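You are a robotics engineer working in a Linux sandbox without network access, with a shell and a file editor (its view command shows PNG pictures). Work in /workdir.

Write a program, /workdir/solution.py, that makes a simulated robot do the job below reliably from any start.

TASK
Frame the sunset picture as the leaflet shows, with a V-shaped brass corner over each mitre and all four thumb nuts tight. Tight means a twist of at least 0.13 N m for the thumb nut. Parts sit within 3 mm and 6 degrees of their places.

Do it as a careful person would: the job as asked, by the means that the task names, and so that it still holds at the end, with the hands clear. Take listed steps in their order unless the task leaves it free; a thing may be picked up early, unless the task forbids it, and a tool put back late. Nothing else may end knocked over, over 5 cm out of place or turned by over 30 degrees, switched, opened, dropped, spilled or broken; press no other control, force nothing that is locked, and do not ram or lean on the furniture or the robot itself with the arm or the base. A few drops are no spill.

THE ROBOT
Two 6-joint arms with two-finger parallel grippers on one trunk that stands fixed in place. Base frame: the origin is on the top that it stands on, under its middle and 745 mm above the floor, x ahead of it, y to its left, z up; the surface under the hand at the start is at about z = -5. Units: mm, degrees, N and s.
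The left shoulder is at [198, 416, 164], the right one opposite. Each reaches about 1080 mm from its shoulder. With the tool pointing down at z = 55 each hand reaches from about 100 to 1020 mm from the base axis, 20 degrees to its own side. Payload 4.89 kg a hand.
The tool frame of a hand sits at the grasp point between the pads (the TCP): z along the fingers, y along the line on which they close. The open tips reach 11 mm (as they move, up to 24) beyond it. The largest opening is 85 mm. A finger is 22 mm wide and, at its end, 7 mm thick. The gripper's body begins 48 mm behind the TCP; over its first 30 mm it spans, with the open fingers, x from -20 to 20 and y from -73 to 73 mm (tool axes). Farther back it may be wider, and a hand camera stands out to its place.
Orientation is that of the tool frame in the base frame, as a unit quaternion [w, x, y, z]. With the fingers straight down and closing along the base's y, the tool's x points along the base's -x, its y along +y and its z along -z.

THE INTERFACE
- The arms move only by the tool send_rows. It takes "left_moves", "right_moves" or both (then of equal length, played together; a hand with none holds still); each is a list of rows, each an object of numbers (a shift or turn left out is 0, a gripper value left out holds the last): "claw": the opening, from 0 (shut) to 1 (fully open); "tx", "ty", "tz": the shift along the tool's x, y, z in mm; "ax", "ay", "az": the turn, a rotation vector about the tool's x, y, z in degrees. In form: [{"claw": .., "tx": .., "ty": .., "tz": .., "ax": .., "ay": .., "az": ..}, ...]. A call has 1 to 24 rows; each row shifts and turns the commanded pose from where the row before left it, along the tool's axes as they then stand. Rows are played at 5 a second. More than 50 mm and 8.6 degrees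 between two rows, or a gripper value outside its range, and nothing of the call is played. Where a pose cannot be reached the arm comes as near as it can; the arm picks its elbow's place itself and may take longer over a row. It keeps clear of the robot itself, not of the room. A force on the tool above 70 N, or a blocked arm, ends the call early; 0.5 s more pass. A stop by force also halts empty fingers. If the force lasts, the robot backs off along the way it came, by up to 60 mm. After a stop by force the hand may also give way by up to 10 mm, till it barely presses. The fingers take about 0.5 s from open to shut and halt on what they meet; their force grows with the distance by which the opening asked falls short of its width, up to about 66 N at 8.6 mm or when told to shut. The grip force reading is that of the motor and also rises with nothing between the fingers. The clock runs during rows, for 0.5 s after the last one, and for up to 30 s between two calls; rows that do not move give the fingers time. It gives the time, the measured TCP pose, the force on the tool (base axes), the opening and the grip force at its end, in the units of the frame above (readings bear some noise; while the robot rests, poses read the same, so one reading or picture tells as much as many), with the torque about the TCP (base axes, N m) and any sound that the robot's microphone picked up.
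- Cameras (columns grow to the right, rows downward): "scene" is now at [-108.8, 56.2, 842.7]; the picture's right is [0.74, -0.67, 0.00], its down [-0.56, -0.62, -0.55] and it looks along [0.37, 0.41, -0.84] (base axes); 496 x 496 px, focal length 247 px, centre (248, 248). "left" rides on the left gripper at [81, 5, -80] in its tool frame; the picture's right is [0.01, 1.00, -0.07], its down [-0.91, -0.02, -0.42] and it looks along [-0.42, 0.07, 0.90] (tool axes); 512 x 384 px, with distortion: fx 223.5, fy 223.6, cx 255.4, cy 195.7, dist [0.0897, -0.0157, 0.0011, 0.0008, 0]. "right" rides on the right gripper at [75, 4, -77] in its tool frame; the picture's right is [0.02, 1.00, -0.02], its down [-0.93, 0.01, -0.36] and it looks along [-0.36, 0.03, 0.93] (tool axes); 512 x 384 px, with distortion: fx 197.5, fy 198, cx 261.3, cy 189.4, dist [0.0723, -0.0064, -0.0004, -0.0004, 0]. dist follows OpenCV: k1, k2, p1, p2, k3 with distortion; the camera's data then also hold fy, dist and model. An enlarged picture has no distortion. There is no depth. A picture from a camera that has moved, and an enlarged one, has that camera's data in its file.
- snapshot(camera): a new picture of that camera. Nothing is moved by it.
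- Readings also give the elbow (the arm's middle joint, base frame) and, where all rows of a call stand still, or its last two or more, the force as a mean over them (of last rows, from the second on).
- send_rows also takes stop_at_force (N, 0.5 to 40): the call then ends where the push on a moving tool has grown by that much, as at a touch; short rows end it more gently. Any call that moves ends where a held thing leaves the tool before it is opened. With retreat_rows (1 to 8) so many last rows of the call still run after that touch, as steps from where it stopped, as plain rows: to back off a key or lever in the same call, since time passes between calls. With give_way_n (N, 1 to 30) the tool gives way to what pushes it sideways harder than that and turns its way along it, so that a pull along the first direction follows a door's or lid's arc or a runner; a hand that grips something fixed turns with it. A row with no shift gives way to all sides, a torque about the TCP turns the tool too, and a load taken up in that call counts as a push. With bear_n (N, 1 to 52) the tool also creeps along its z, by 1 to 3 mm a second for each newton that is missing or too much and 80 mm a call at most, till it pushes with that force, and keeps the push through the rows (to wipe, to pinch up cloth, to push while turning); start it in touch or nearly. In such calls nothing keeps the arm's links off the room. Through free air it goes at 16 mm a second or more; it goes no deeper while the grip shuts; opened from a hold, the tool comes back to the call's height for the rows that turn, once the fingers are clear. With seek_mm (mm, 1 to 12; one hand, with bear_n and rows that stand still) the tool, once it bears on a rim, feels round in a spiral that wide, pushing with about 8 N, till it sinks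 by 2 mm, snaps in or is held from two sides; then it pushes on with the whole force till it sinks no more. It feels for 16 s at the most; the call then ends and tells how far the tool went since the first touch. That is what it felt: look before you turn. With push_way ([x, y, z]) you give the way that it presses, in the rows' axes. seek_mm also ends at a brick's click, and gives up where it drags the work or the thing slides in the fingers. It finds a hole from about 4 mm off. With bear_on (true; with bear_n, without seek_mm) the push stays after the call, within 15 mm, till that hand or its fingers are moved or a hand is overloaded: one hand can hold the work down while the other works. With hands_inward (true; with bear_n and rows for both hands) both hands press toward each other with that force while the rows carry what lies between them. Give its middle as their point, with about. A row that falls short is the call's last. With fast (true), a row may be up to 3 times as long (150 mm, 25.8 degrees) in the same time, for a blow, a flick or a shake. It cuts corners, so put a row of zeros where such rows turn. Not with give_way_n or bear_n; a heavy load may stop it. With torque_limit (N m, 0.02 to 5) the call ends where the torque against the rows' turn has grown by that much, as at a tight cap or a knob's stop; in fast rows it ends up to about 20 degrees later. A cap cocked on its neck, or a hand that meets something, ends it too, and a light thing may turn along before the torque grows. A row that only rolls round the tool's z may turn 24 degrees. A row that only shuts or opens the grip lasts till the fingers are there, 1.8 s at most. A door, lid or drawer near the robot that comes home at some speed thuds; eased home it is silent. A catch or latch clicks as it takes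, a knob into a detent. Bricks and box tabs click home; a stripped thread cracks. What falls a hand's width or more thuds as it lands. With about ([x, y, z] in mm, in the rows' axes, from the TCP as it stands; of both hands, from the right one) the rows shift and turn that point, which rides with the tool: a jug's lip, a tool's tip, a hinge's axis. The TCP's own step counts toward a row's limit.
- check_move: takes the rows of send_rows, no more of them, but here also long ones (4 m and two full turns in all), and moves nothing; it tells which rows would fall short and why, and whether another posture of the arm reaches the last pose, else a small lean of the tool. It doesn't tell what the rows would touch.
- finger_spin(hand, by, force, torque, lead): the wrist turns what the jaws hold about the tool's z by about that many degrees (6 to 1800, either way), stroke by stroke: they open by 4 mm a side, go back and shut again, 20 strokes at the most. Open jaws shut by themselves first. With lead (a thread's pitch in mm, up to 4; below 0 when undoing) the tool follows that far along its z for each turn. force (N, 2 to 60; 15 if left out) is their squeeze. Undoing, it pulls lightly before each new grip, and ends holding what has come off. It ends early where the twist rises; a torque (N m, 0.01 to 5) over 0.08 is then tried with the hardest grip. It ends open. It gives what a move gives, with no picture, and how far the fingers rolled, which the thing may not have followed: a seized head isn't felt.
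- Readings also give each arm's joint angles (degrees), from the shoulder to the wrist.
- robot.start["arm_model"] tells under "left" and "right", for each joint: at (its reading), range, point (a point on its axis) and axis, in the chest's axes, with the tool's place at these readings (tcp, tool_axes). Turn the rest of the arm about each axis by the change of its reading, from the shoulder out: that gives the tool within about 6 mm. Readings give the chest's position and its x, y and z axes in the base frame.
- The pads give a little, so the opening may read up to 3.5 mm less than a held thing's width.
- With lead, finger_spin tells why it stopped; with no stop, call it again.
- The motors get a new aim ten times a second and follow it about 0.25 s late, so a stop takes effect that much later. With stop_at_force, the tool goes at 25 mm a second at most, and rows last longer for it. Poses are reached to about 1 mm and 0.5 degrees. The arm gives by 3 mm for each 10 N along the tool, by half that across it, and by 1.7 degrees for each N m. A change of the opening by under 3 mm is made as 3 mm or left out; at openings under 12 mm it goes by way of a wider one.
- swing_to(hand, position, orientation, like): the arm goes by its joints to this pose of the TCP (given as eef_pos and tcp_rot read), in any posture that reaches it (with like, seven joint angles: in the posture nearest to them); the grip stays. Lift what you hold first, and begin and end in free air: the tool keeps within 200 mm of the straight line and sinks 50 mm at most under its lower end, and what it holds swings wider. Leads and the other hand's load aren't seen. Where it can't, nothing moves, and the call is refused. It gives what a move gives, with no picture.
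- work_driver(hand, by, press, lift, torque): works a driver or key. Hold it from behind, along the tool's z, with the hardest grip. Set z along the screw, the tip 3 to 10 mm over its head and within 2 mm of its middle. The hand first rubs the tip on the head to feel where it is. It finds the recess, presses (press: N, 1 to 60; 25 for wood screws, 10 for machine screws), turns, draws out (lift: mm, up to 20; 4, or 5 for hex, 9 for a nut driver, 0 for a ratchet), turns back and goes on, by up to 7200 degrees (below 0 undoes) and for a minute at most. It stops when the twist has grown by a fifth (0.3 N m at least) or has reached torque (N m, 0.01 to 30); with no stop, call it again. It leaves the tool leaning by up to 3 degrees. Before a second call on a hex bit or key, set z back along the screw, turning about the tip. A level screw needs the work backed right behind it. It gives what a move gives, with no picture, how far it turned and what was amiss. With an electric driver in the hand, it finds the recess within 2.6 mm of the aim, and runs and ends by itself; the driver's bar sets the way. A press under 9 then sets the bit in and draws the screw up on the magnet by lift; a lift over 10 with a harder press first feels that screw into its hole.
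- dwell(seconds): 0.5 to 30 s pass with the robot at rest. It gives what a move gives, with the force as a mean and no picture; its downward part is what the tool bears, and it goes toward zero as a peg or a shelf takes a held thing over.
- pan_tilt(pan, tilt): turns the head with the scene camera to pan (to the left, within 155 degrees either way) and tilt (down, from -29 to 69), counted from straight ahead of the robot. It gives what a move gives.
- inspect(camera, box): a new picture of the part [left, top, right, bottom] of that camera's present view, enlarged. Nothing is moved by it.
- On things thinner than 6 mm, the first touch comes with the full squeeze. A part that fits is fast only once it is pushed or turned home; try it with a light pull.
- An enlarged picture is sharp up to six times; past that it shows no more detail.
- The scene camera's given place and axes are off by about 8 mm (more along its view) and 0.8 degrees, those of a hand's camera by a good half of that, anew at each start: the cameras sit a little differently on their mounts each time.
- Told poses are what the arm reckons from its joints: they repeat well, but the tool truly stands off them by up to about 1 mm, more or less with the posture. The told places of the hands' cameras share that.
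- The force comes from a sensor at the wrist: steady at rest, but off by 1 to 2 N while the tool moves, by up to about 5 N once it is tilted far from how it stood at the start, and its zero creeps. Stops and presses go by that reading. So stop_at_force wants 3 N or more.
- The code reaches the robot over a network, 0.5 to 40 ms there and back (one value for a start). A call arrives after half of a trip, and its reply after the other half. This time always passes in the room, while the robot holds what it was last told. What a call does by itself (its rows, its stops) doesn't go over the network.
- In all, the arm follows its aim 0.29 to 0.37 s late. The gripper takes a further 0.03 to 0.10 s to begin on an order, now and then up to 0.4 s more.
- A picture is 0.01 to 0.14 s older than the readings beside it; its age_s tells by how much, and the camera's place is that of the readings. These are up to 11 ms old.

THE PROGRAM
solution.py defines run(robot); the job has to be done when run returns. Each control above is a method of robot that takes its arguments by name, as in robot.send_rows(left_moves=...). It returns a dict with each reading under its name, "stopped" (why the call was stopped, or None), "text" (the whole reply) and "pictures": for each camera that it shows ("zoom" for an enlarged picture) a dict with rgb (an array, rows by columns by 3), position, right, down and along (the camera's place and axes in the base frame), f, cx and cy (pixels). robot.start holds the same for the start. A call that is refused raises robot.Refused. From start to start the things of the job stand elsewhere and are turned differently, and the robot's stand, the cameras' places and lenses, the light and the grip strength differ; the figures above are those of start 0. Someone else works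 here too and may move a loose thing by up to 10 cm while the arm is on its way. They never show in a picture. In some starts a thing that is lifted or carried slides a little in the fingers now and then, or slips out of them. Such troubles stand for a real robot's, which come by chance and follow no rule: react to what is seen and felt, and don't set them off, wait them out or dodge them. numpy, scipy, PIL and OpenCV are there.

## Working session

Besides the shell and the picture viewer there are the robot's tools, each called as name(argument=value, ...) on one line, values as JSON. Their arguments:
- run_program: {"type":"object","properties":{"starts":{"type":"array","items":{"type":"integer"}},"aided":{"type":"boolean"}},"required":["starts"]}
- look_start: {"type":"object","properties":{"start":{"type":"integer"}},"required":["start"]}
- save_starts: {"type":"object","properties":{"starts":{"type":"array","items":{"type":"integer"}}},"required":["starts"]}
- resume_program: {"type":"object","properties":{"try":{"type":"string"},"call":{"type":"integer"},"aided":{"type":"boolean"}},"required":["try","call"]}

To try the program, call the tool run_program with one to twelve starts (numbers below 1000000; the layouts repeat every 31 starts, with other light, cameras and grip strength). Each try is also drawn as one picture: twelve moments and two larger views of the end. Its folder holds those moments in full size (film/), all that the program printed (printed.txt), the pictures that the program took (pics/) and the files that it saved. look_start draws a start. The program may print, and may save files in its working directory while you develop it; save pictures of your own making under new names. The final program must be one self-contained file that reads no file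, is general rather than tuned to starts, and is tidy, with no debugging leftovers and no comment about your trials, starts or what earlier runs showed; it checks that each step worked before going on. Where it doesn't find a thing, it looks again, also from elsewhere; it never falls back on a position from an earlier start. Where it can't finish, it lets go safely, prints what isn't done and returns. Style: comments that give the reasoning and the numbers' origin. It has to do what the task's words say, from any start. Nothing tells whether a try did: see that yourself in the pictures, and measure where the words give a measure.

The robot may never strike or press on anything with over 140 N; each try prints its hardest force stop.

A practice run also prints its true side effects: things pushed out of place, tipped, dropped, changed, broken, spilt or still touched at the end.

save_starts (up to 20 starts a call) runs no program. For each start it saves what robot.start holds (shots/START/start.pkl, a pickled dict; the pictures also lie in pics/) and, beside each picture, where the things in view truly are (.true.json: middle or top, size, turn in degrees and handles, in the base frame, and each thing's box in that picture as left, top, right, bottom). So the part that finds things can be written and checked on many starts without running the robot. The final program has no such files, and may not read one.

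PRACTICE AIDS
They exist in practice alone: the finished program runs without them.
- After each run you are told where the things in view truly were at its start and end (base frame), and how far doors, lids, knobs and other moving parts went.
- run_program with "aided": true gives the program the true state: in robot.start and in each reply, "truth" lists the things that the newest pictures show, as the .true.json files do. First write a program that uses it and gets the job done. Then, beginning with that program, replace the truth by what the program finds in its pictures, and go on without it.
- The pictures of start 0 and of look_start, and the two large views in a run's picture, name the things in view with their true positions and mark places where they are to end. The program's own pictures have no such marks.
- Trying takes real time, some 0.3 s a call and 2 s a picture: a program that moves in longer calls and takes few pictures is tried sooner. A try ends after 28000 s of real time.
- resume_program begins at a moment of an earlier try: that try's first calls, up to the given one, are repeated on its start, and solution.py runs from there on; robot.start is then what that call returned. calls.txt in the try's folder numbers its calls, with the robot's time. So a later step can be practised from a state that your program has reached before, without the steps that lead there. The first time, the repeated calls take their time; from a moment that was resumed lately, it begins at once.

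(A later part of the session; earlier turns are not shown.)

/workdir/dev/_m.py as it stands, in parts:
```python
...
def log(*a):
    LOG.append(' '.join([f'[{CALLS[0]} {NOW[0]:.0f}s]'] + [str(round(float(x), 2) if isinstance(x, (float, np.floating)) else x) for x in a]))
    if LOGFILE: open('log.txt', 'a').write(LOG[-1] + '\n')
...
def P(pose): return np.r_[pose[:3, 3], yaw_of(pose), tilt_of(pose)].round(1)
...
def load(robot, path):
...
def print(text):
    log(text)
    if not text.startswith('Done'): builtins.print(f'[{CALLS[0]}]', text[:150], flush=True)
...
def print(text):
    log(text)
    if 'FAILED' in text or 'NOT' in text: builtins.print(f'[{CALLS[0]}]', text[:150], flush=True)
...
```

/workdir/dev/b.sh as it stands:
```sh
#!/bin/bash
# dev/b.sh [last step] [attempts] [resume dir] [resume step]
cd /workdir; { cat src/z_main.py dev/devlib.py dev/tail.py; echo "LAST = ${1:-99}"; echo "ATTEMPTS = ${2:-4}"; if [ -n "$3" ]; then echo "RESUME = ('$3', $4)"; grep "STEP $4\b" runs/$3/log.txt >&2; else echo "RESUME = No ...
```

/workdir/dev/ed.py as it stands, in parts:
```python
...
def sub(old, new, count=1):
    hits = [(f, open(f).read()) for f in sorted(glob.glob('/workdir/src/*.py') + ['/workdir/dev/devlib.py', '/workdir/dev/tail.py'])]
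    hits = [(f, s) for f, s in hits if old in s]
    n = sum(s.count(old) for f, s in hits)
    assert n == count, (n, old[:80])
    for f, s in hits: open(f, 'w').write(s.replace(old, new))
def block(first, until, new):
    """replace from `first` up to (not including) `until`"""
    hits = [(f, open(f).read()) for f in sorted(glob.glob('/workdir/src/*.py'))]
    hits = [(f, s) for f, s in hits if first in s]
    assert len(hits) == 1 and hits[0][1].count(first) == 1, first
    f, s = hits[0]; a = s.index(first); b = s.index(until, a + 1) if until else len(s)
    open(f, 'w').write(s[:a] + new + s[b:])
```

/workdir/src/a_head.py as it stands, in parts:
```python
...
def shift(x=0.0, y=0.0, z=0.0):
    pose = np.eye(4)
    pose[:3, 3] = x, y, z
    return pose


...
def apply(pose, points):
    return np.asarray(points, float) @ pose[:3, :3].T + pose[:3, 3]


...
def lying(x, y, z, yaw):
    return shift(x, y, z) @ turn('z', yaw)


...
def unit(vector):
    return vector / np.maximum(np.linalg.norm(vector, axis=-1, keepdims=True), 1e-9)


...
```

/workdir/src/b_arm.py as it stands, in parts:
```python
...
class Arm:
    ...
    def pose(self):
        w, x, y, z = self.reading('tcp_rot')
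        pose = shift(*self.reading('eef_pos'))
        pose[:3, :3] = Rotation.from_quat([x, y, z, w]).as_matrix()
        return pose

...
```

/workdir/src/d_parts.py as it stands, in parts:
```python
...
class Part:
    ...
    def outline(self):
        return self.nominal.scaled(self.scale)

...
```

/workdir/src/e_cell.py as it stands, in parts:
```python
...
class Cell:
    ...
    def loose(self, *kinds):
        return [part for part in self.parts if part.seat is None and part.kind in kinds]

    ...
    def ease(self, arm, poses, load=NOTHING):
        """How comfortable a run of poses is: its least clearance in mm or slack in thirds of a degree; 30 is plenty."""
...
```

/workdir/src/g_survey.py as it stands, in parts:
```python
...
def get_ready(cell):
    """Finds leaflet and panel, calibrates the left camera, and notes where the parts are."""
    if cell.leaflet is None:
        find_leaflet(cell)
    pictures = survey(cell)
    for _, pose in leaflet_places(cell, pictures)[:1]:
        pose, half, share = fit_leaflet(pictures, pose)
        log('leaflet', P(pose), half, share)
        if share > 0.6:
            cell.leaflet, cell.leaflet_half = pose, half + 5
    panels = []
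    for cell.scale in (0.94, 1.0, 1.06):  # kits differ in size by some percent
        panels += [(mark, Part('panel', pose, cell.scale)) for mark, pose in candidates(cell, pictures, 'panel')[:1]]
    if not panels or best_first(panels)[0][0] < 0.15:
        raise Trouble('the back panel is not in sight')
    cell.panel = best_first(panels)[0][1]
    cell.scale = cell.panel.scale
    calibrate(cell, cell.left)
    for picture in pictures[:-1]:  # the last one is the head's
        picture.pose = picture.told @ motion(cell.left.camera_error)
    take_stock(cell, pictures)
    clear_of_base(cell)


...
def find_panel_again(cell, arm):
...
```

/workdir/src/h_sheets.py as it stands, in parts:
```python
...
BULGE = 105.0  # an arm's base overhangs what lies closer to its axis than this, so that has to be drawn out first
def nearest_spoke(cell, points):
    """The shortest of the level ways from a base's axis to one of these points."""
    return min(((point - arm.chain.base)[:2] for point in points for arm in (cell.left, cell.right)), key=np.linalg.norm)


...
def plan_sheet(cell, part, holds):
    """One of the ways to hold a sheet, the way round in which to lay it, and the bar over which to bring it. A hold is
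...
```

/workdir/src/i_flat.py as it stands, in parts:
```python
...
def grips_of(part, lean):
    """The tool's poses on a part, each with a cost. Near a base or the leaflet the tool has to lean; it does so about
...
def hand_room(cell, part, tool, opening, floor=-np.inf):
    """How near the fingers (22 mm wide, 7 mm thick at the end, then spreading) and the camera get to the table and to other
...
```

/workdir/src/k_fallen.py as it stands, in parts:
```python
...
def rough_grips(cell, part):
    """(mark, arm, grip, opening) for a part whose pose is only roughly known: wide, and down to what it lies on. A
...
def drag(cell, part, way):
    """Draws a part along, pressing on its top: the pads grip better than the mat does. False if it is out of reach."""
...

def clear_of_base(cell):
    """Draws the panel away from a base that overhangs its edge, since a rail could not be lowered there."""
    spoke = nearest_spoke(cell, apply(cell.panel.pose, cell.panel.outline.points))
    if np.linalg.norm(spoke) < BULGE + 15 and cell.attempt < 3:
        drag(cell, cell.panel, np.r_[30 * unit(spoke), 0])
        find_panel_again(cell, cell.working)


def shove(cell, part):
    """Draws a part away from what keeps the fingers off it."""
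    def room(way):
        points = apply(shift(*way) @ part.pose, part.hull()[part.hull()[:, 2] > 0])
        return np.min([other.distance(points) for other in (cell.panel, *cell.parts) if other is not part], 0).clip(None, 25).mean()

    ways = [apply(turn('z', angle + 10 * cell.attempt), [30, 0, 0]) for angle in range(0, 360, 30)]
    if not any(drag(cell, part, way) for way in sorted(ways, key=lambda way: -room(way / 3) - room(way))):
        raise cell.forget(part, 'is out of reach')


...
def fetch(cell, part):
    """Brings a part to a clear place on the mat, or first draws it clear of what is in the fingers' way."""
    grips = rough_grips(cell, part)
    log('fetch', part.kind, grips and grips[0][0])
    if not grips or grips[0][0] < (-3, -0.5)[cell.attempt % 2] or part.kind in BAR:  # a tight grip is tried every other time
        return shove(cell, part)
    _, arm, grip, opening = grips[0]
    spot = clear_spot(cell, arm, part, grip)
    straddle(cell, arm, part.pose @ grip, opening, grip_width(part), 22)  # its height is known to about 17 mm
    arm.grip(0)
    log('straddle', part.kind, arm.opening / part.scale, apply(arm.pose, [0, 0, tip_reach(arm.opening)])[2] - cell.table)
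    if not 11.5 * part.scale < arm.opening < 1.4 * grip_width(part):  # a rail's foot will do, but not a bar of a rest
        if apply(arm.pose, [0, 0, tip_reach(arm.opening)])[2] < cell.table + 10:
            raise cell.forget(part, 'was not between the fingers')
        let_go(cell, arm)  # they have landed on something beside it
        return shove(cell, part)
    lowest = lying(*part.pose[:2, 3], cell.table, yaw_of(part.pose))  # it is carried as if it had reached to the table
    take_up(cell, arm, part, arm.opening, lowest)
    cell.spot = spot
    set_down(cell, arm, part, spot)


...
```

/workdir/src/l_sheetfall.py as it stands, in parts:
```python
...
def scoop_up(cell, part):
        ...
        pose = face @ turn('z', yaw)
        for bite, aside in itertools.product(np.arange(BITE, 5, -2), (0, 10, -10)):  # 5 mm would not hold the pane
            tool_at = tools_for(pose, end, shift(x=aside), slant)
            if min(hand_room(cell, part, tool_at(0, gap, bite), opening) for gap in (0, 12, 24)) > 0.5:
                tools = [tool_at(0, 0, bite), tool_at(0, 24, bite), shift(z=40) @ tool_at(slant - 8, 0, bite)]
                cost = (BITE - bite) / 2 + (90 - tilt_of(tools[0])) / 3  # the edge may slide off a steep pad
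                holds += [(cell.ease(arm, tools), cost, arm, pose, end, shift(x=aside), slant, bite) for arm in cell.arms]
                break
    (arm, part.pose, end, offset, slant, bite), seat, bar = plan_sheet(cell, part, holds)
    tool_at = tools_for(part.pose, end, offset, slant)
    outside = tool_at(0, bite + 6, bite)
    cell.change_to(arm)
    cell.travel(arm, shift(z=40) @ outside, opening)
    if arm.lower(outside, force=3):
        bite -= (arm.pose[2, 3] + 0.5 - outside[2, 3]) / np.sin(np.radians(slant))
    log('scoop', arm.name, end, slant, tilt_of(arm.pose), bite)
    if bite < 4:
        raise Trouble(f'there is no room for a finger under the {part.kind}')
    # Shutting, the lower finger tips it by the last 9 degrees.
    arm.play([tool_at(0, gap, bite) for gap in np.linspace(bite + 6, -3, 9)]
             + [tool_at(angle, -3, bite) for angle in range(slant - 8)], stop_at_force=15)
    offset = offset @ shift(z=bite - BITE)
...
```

```bash
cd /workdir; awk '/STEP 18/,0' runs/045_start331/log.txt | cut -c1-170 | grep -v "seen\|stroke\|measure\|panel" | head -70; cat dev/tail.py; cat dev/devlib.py
```

```text
[713 1240s] STEP 18 a thumb nut
[716 1246s] plan nut right lean 15 [ 5.5  -2.42]
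[725 1269s] plan nut right lean 15 [ 7.53 -1.24]
[736 1285s] grip nut 19.2 19.17
[746 1293s] stud [ 0.02 -0.41] 0.62
[747 1294s] in hand [-0.21 -0.26 -0.05  0.   -0.   -0.  ] 1.0
[749 1297s] short -1.39 [-0.7 -0.5  1.4]
[793 1380s] twists 5.5 37.6 [0.11 0.21 0.26 0.23 0.27]
[795 1383s] Done: a thumb nut.
[795 1383s] STEP 19 a thumb nut
[800 1392s] plan nut right lean 30 [-1.24]
[804 1397s] plan nut right lean 30 [-3.33]
[806 1406s]    TEXT right hand out of reach, approached as far as the arm can: row 3 (row 3: the arm would meet the robot's body; short by 3.0 mm and 0.0 degrees)
[807 1407s] Trouble with a thumb nut: the right arm: a pose is out of reach.
[814 1416s] plan nut left lean 45 [-4.47]
[824 1440s] plan nut left lean 45 [-2.53]
[825 1443s]    TEXT left hand out of reach, approached as far as the arm can: row 4 (row 4: the arm would meet the robot's body; short by 20.0 mm and 0.0 degrees)
[834 1455s] plan nut left lean 45 [-2.55]
[842 1473s] bore 0.07
[842 1473s] fetch nut 2.23
[852 1497s] spot [328.7 146.8  -2.1 -12.5   0. ] 0.99
[854 1505s] Trouble with a thumb nut: the right arm: stopped in row 23 (right hand): the arm was blocked (arm near the robot's body); the commanded pose is now the measur
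[861 1514s] plan nut right lean 30 [-3.31]
[868 1521s] bore -0.03
[868 1521s] fetch nut 2.1
[876 1553s] spot [298.5 150.5  -2.1 167.5   0. ] 0.99
[878 1562s]    TEXT right hand out of reach, approached as far as the arm can: row 7 (row 7: the arm would meet the robot's body; short by 14.0 mm and 8.0 degrees)
[879 1563s] Trouble with a thumb nut: the right arm: a pose is out of reach.
[887 1575s] plan nut left lean 45 [-4.46]
[899 1604s] bore -0.09
[899 1604s] plan nut left lean 45 [-2.54]
[908 1621s] plan nut left lean 45 [-2.54]
[915 1629s] bore -0.03
[915 1629s] fetch nut 2.24
[925 1657s] spot [328.9 141.8  -2.1 167.5   0. ] 0.99
[927 1664s] Trouble with a thumb nut: the right arm: stopped in row 19 (right hand): the arm was blocked (arm near the robot's body); the commanded pose is now the measur
[934 1672s] plan nut right lean 30 [-3.2]
[941 1679s] bore -0.01
[941 1679s] fetch nut 2.09
[947 1695s] Trouble with a thumb nut: there is no clear place for the nut.
[948 1698s] FAILED a thumb nut
[948 1698s] NOT DONE from step 19
[955 1715s] Done: taking the hands clear.

def print(text):
    log(text)
    if not text.startswith('Done'): builtins.print(f'[{CALLS[0]}]', text[:150], flush=True)
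def run(robot):
    global LOGFILE
    LOGFILE = True; index = -1
    try:
        if RESUME: cell = load(robot, f'/workdir/runs/{RESUME[0]}/state_{RESUME[1]}.pkl')
        else: cell = Cell(robot); START[0] = dict(robot.start, pictures={k: dict(v, rgb=None) for k, v in robot.start['pictures'].items()})
        if RESUME and len(RESUME) > 2:
            kind, x, y, CALLS[0] = RESUME[2:]; cell.astray.add(kind); part = cell.loose(kind)[0]; part.pose = lying(x, y, cell.table, yaw_of(part.pose))
            for a in cell.left, cell.right: a.reset_aim()
            cell.working = max((cell.left, cell.right), key=lambda a: np.abs(a.joints - a.parking).max())
        for index, step in list(enumerate(STEPS))[RESUME[1] if RESUME else 0:LAST]:
            save(cell, index); log('STEP', index, step[0])
            if not carry_out(cell, *step): print(f'NOT DONE from step {index}'); break
        else: save(cell, index + 1); log('STEP', index + 1)
        if cell.panel: cell.attempt = 0; cell.view(cell.working, cell.panel.pose[:3, 3], 230); log('final panel', P(cell.panel.pose), cell.scale)
        carry_out(cell, 'taking the hands clear', lambda cell: cell.park(cell.working))
    except Exception: builtins.print(traceback.format_exc()[-700:])
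    builtins.print(f'end step {index} sim {NOW[0]:.0f} real {time.time() - T0:.0f} cpu {time.process_time():.0f}')
    dump()

import pickle, os, time, traceback, builtins
np.set_printoptions(suppress=True, precision=2, linewidth=200)
TRACE = []; CALLS = [0]; TRUTH = {}; DEBUG = []; START = [None]; NOW = [0]; LOG = []; T0 = time.time()
def log(*a):
    LOG.append(' '.join([f'[{CALLS[0]} {NOW[0]:.0f}s]'] + [str(round(float(x), 2) if isinstance(x, (float, np.floating)) else x) for x in a]))
    if LOGFILE: open('log.txt', 'a').write(LOG[-1] + '\n')
LOGFILE = False
_call = Cell.call
def call(self, name, **kw):
    CALLS[0] += 1
    r = _call(self, name, **kw); NOW[0] = r.get('time', NOW[0])
    if r.get('truth'): TRUTH['now'] = r['truth']
    TRACE.append(dict(call=CALLS[0], name=name, args=kw, **{k: v for k, v in r.items() if k != 'pictures'}))
    for line in r.get('text', '').split('\n'):
        if any(w in line.lower() for w in ('sound', 'heard', 'left the', 'slid', 'short', 'thud', 'crack', 'click')): log('   TEXT', line[:200])
    return r
Cell.call = call
def P(pose): return np.r_[pose[:3, 3], yaw_of(pose), tilt_of(pose)].round(1)
def save(cell, name):
    part = lambda p: {k: v for k, v in p.__dict__.items() if not k.startswith('nominal')}
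    state = dict(cell={k: v for k, v in cell.__dict__.items() if k not in ('parts', 'left', 'right', 'panel', 'robot', 'working', 'readings')}, parts=[part(p) for p in cell.parts], panel=part(cell.panel) if cell.panel else None,
                 readings={k: v for k, v in cell.readings.items() if k not in ('pictures', 'truth')}, working=cell.working.name,
                 arms={a.name: {k: v for k, v in a.__dict__.items() if k not in ('cell', 'chain')} for a in (cell.left, cell.right)}, calls=CALLS[0], start=START[0])
    pickle.dump(state, open(f'state_{name}.pkl', 'wb'))
def load(robot, path):
    state = pickle.load(open(path, 'rb'))
    class Fake: start = state['start']
    cell = Cell(Fake); cell.robot = robot; START[0] = state['start']
    cell.__dict__.update(state['cell']); cell.readings.update(state['readings']); cell.readings.update(robot and robot.start or {}); cell.working = getattr(cell, state['working'])
    def part(d):
        p = Part(d['kind'], d['pose'], d['scale']); p.__dict__.update(d); return p
    cell.parts = [part(d) for d in state['parts']]; cell.panel = part(state['panel']) if state['panel'] else None
    for a in (cell.left, cell.right): a.__dict__.update(state['arms'][a.name])
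    CALLS[0] = state['calls']
    return cell
NAMES = {'frame back panel': 'panel', 'sunset picture': 'picture', 'black spacer': 'spacer', 'cream window mount': 'mount', 'clear pane': 'pane',
         'long frame rail': 'long rail', 'short frame rail': 'short rail', 'brass corner': 'corner', 'thumb nut': 'nut'}
def truth_pose(t, s):
    k = NAMES[t['name']]; T = lying(*t['centre'], t['yaw'])
    if k == 'panel': return T @ shift(z=(13 - 24.25) * s)
    if k in ('picture', 'pane') and t['tilt'] > 45: return T @ turn('x', 90) @ shift(z=-1.5 * s)
    if k in THICKNESS: return T @ shift(z=-THICKNESS[k] / 2 * s)
    if k in RAIL_HALF: return T @ turn('z', 180) @ shift(0, -3 * s, -11 * s)
    if k == 'corner': return T @ turn('z', 180) @ shift(17.5 * s, 17.5 * s, -2 * s)
    return T @ shift(z=-6.75 * s)
def from_truth(cell, things):
    s = [t for t in things if t['name'] == 'frame back panel'][0]['size'][0] / 238
    cell.scale = s
    for t in things:
        if t['name'] in NAMES:
            p = Part(NAMES[t['name']], truth_pose(t, s), s)
            if p.kind == 'panel': cell.panel = p
            else: cell.parts.append(p)
        if t['name'] == 'framing leaflet': cell.leaflet = lying(*t['centre'][:2], t['foot_top_z'][0], t['yaw'] + 90) @ shift(-t['size'][1] / 2)
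FITS = []; PICS = []
def pack(p): return dict({k: v for k, v in p.__dict__.items() if k not in ('clear', 'grain')}, rgb=cv2.imencode('.jpg', p.rgb.astype(np.uint8), [cv2.IMWRITE_JPEG_QUALITY, 97, cv2.IMWRITE_JPEG_SAMPLING_FACTOR, cv2.IMWRITE_JPEG_SAMPLING_FACTOR_444])[1])
def unpack(d):
    p = Picture.__new__(Picture); p.__dict__.update(d); p.rgb = cv2.imdecode(d['rgb'], 1).astype(np.float32); return p
_fit_pose = fit_pose
def fit_pose(pictures, outline, pose, spread, reaches=(4, 2, 1), frame=None, hidden=(), tolerance=0.7):
    r = _fit_pose(pictures, outline, pose, spread, reaches, frame, hidden, tolerance)
    if LOGFILE: FITS.append(dict(call=CALLS[0], pictures=[pack(p) for p in pictures], outline=outline.columns(), pose=pose, spread=spread, reaches=reaches, frame=frame, hidden=hidden, tolerance=tolerance, result=r))
    return r
_init = Picture.__init__
def init(self, *a, **k):
    _init(self, *a, **k); self.call = CALLS[0]; self.truth = TRUTH.get('now')
    if LOGFILE:
        PICS.append(self)
        if len(PICS) > 12: PICS[-13] = pack(PICS[-13])
Picture.__init__ = init
def dump():
    pickle.dump(TRACE, open('trace.pkl', 'wb'))
    pickle.dump(dict(fits=FITS, debug=DEBUG), open('fits.pkl', 'wb')); pickle.dump([p if isinstance(p, dict) else pack(p) for p in PICS], open('pics.pkl', 'wb'))
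```

```bash
cd /workdir && cat dev/off.py | head -30; cat dev/ed.py; cat > dev/t60.py <<'E'
exec(open('dev/off.py').read())
cell = load(None, 'runs/045_start331/state_19.pkl')
part = cell.loose('nut')[0]; print(P(part.pose), cell.left.chain.base)
part.pose = lying(121,335,part.pose[2,3]+0,0)
for arm in cell.arms:
  for lean in (0,15,30,45):
    r = []
    for grip, cost in grips_of(part, lean):
        tool = part.pose @ grip
        r.append(round(min(cell.ease(arm, [tool, shift(z=70) @ tool]), 4*hand_room(cell, part, tool, 29, part.pose[2,3])),1))
    print(arm.name, lean, sorted(r)[::-1][:6])
E
python3 dev/t60.py
```

```text
# offline helpers: from dev.off import *
import sys,os,pickle,glob,json
exec(''.join(open(f).read() for f in sorted(glob.glob('/workdir/src/[a-y]_*.py'))))
exec(open('/workdir/dev/devlib.py').read())
from PIL import Image,ImageDraw
def draw(picture,outline=None,points=None,k=1,col=(255,0,255)):
    im=np.clip(picture.rgb,0,255).astype(np.uint8).copy()
    if k!=1: im=cv2.resize(im,None,fx=k,fy=k,interpolation=cv2.INTER_CUBIC)
    for pts,c in ((outline.points if outline is not None else None,col),(points,(0,255,0))):
        if pts is None: continue
        px,d=picture.project(np.asarray(pts,float))
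        for p in px[d>5]: cv2.circle(im,tuple(np.round(((p+.5)*k-.5)*8).astype(int)),4,c,-1,cv2.LINE_AA,3)
    return im
def sheet(ims,out='/workdir/dev/m.png',c=3):
    h=max(i.shape[0] for i in ims);w=max(i.shape[1] for i in ims);r=(len(ims)+c-1)//c
    M=np.zeros((h*r,w*min(c,len(ims)),3),np.uint8)
    for k,i in enumerate(ims): M[k//c*h:k//c*h+i.shape[0],k%c*w:k%c*w+i.shape[1]]=i if i.ndim==3 else i[...,None]
    Image.fromarray(M).save(out)
def rectify(picture,frame,xr,yr,step=0.5):
    xs,ys=np.meshgrid(np.arange(*xr,step),np.arange(*yr,step)[::-1])
    px,d=picture.project(apply(frame,np.stack([xs,ys,0*xs],-1)))
    im=picture.colours(px); im[(px<0).any(-1)|(px>picture.size-1).any(-1)]=0
    return np.clip(im,0,255).astype(np.uint8)
import glob
def sub(old, new, count=1):
    hits = [(f, open(f).read()) for f in sorted(glob.glob('/workdir/src/*.py') + ['/workdir/dev/devlib.py', '/workdir/dev/tail.py'])]
    hits = [(f, s) for f, s in hits if old in s]
    n = sum(s.count(old) for f, s in hits)
    assert n == count, (n, old[:80])
    for f, s in hits: open(f, 'w').write(s.replace(old, new))
def block(first, until, new):
    """replace from `first` up to (not including) `until`"""
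    hits = [(f, open(f).read()) for f in sorted(glob.glob('/workdir/src/*.py'))]
    hits = [(f, s) for f, s in hits if first in s]
    assert len(hits) == 1 and hits[0][1].count(first) == 1, first
    f, s = hits[0]; a = s.index(first); b = s.index(until, a + 1) if until else len(s)
    open(f, 'w').write(s[:a] + new + s[b:])
[133.7 336.4  -2.1  37.6   0. ] [ 59.76 420.01 164.1 ]
right 0 [np.float64(-8.1), np.float64(-8.1), np.float64(-8.1), np.float64(-8.6), np.float64(-11.6), np.float64(-11.6)]
right 15 [np.float64(-0.6), np.float64(-1.6), np.float64(-4.5), np.float64(-8.2), np.float64(-9.9), np.float64(-9.9)]
right 30 [np.float64(6.6), np.float64(3.3), np.float64(-1.2), np.float64(-4.0), np.float64(-4.3), np.float64(-4.9)]
right 45 [np.float64(5.1), np.float64(3.5), np.float64(1.1), np.float64(-5.5), np.float64(-16.3), np.float64(-79.5)]
left 0 [-99.0, -99.0, -99.0, -99.0, -99.0, -99.0]
left 15 [-99.0, -99.0, -99.0, -99.0, -99.0, -99.0]
left 30 [-99.0, -99.0, -99.0, -99.0, -99.0, -99.0]
left 45 [np.float64(18.5), np.float64(16.1), np.float64(-25.2), -99.0, -99.0, -99.0]
```

```bash
cd /workdir && awk '/STEP 6/,0' runs/045_start334/log.txt | cut -c1-170 | head -40; cat dev/t55.py | head -40
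```

```text
[253 522s] STEP 6 the pane
[257 528s] rack [290.3 610.7   0.2   4.    0. ] 0.56
[257 528s] plans [(17, -1, (), -1), (17, 1, (), -1), (17, 1, (), -1)] 28
[260 537s] grip pane 3.2 3.22
[262 544s] DROPPED pane [ 367.6  323.5  238.6 -157.6    0.3]
[262 544s] Trouble with the pane: dropped.
[269 550s] fallen pane [477.7 364.5  12.6  39.5   1.2] 0.7
[275 565s] fallen pane [477.6 364.4  11.5  39.5   1.7] 0.76
[275 565s] plans [] 0
[275 565s] Trouble with the pane: the pane cannot be brought to the panel.
[282 588s] fallen pane [477.4 364.5  11.4  39.5   1.4] 0.7
[288 605s] fallen pane [477.2 364.2  11.5  39.5   1.7] 0.74
[288 605s] plans [] 0
[288 605s] Trouble with the pane: the pane cannot be brought to the panel.
[297 640s] fallen pane [477.6 364.1  11.2  39.6   1.6] 0.74
[305 666s] fallen pane [477.6 364.   11.6  39.6   1.2] 0.75
[305 666s] plans [] 0
[305 666s] Trouble with the pane: the pane cannot be brought to the panel.
[312 693s] fallen pane [477.6 363.9  11.1  39.7   1. ] 0.69
[318 708s] fallen pane [477.8 363.8  11.6  39.5   1.3] 0.73
[318 708s] plans [] 0
[318 708s] Trouble with the pane: the pane cannot be brought to the panel.
[327 743s] fallen pane [477.8 364.1   8.8  39.7   0.7] 0.67
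[333 758s] fallen pane [477.7 364.3  11.3  39.5   1.6] 0.75
[333 758s] plans [] 0
[333 758s] Trouble with the pane: the pane cannot be brought to the panel.
[340 784s] fallen pane [477.5 364.4  10.9  39.5   1.6] 0.72
[346 799s] fallen pane [477.4 364.3  11.4  39.5   1.7] 0.76
[346 799s] plans [] 0
[346 799s] Trouble with the pane: the pane cannot be brought to the panel.
[347 817s] FAILED the pane
[347 817s] NOT DONE from step 6
[350 821s] final panel [305.  164.1  14.2  94.8   0. ] 1.07
[352 828s] Done: taking the hands clear.
exec(open('dev/off.py').read())
S = pickle.load(open('dev/sheets.pkl', 'rb'))
for s in S[int(sys.argv[1])::2]:
    kind, t = s['kind'], s['truth']; cell = load(None, s['run'] + ('/state_2.pkl' if kind == 'picture' else '/state_6.pkl')); cell.astray.add(kind)
    part = Part(kind, np.eye(4), cell.scale); out = []
    for pictures in (s['far'], s['far'] + s['near']):
        pictures = [unpack(p) for p in pictures]; res = []
        for mark, pose in candidates(cell, pictures, kind, np.array(t['centre']))[:12]:
            pose, share = _fit_pose(pictures, part.outline, pose, (5,) * 6, (8, 5, 3, 2), tolerance=1.2)
            face = Map(pictures, [likeness(tones_of(cell, p), MAT) for p in pictures], pose, (70, 45), 5).values.mean()
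            sup = best_supported(pictures, part.outline, [pose])[0]
            res.append((share, round(float(mark), 2), round(float(face), 2), round(float(sup), 2), round(np.linalg.norm(pose[:3, 3] - t['centre']))))
        good = best_first([r for r in res if r[-1] < 6])[:1]; bad = best_first([r for r in res if r[-1] >= 6])[:2]
        out.append(' '.join(f'{"+" if r[-1] < 6 else "-"}({r[0]:.2f} m{r[1]} f{r[2]} s{r[3]} e{r[4]})' for r in good + bad))
    print(s['run'][-3:], s['call'], kind, t['tilt'], ' | '.join(out), flush=True)
```

```bash
cd /workdir && cp -r src old/src_ctx12 && python3 - <<'E'
exec(open('dev/ed.py').read())
block('def clear_of_base(cell):', 'def shove(', '''def clear_of_base(cell, part):
    """Draws a part away from a base that overhangs its edge, where no hand gets down. True if it did."""
    spoke = nearest_spoke(cell, apply(part.pose, part.outline.points))
    return np.linalg.norm(spoke) < BULGE + 15 and drag(cell, part, np.r_[30 * unit(spoke), 0])


''')
sub('''    clear_of_base(cell)
''', '''    if cell.attempt < 3 and clear_of_base(cell, cell.panel):
        find_panel_again(cell, cell.working)
''')
sub('''    grips = rough_grips(cell, part)
    log('fetch\'''', '''    if cell.attempt % 2 == 0 and clear_of_base(cell, part):
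        return None
    grips = rough_grips(cell, part)
    log('fetch\'''')
sub('''    (arm, part.pose, end, offset, slant, bite), seat, bar = plan_sheet(cell, part, holds)
''', '''    try:
        (arm, part.pose, end, offset, slant, bite), seat, bar = plan_sheet(cell, part, holds)
    except Trouble:
        shove(cell, part)
        raise
''')
E
dev/b.sh 99 9; cat dev/ev.py
```

```text
2759 solution.py
# python3 dev/ev.py 031 : final errors of each part against its seat, from the newest truth that shows it
__name__ = 'x'
exec(open('/workdir/dev/off.py').read())
for run in sorted(glob.glob(f'/workdir/runs/{sys.argv[1]}*')):
    if not os.path.exists(run + '/trace.pkl'): print(run, 'no trace'); continue
    T = pickle.load(open(run + '/trace.pkl', 'rb')); L = open(run + '/log.txt').read().split('\n')
    shots = [t for t in T if t.get('truth') and t['name'] == 'snapshot']
    if not shots: print(run, 'unaided'); continue
    things = shots[-1]['truth']; panel = [t for t in things if 'panel' in t['name']]
    if not panel: print(run, 'no panel'); continue
    s = panel[0]['size'][0] / 238; base = truth_pose(panel[0], s); out = []; good = 0
    for t in things:
        k = NAMES.get(t['name'])
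        if k in ORDER:
            rel = inverse(base) @ truth_pose(t, s)
            d, a = min((apart(seat, rel) for turns in seats_of(k, s) for seat in turns), key=lambda x: x[0] + x[1] / 2)
            if (d < 2.5 and (a < 4 or k == 'nut') or k == 'pane' and t['tilt'] > 177 and d < 4.5) and min(t['tilt'], 180 - t['tilt'] if k == 'pane' else 99) < 3: good += 1
            else: out.append(f"{k} {d:.0f}/{a:.0f}/{t['tilt']}")
    print(os.path.basename(run), 'layout', int(run.split('start')[1]) % 31, 'good', good, 'off', out[:4], 'troubles', sum('Trouble' in l for l in L), 'sim', T[-1].get('time'))
```

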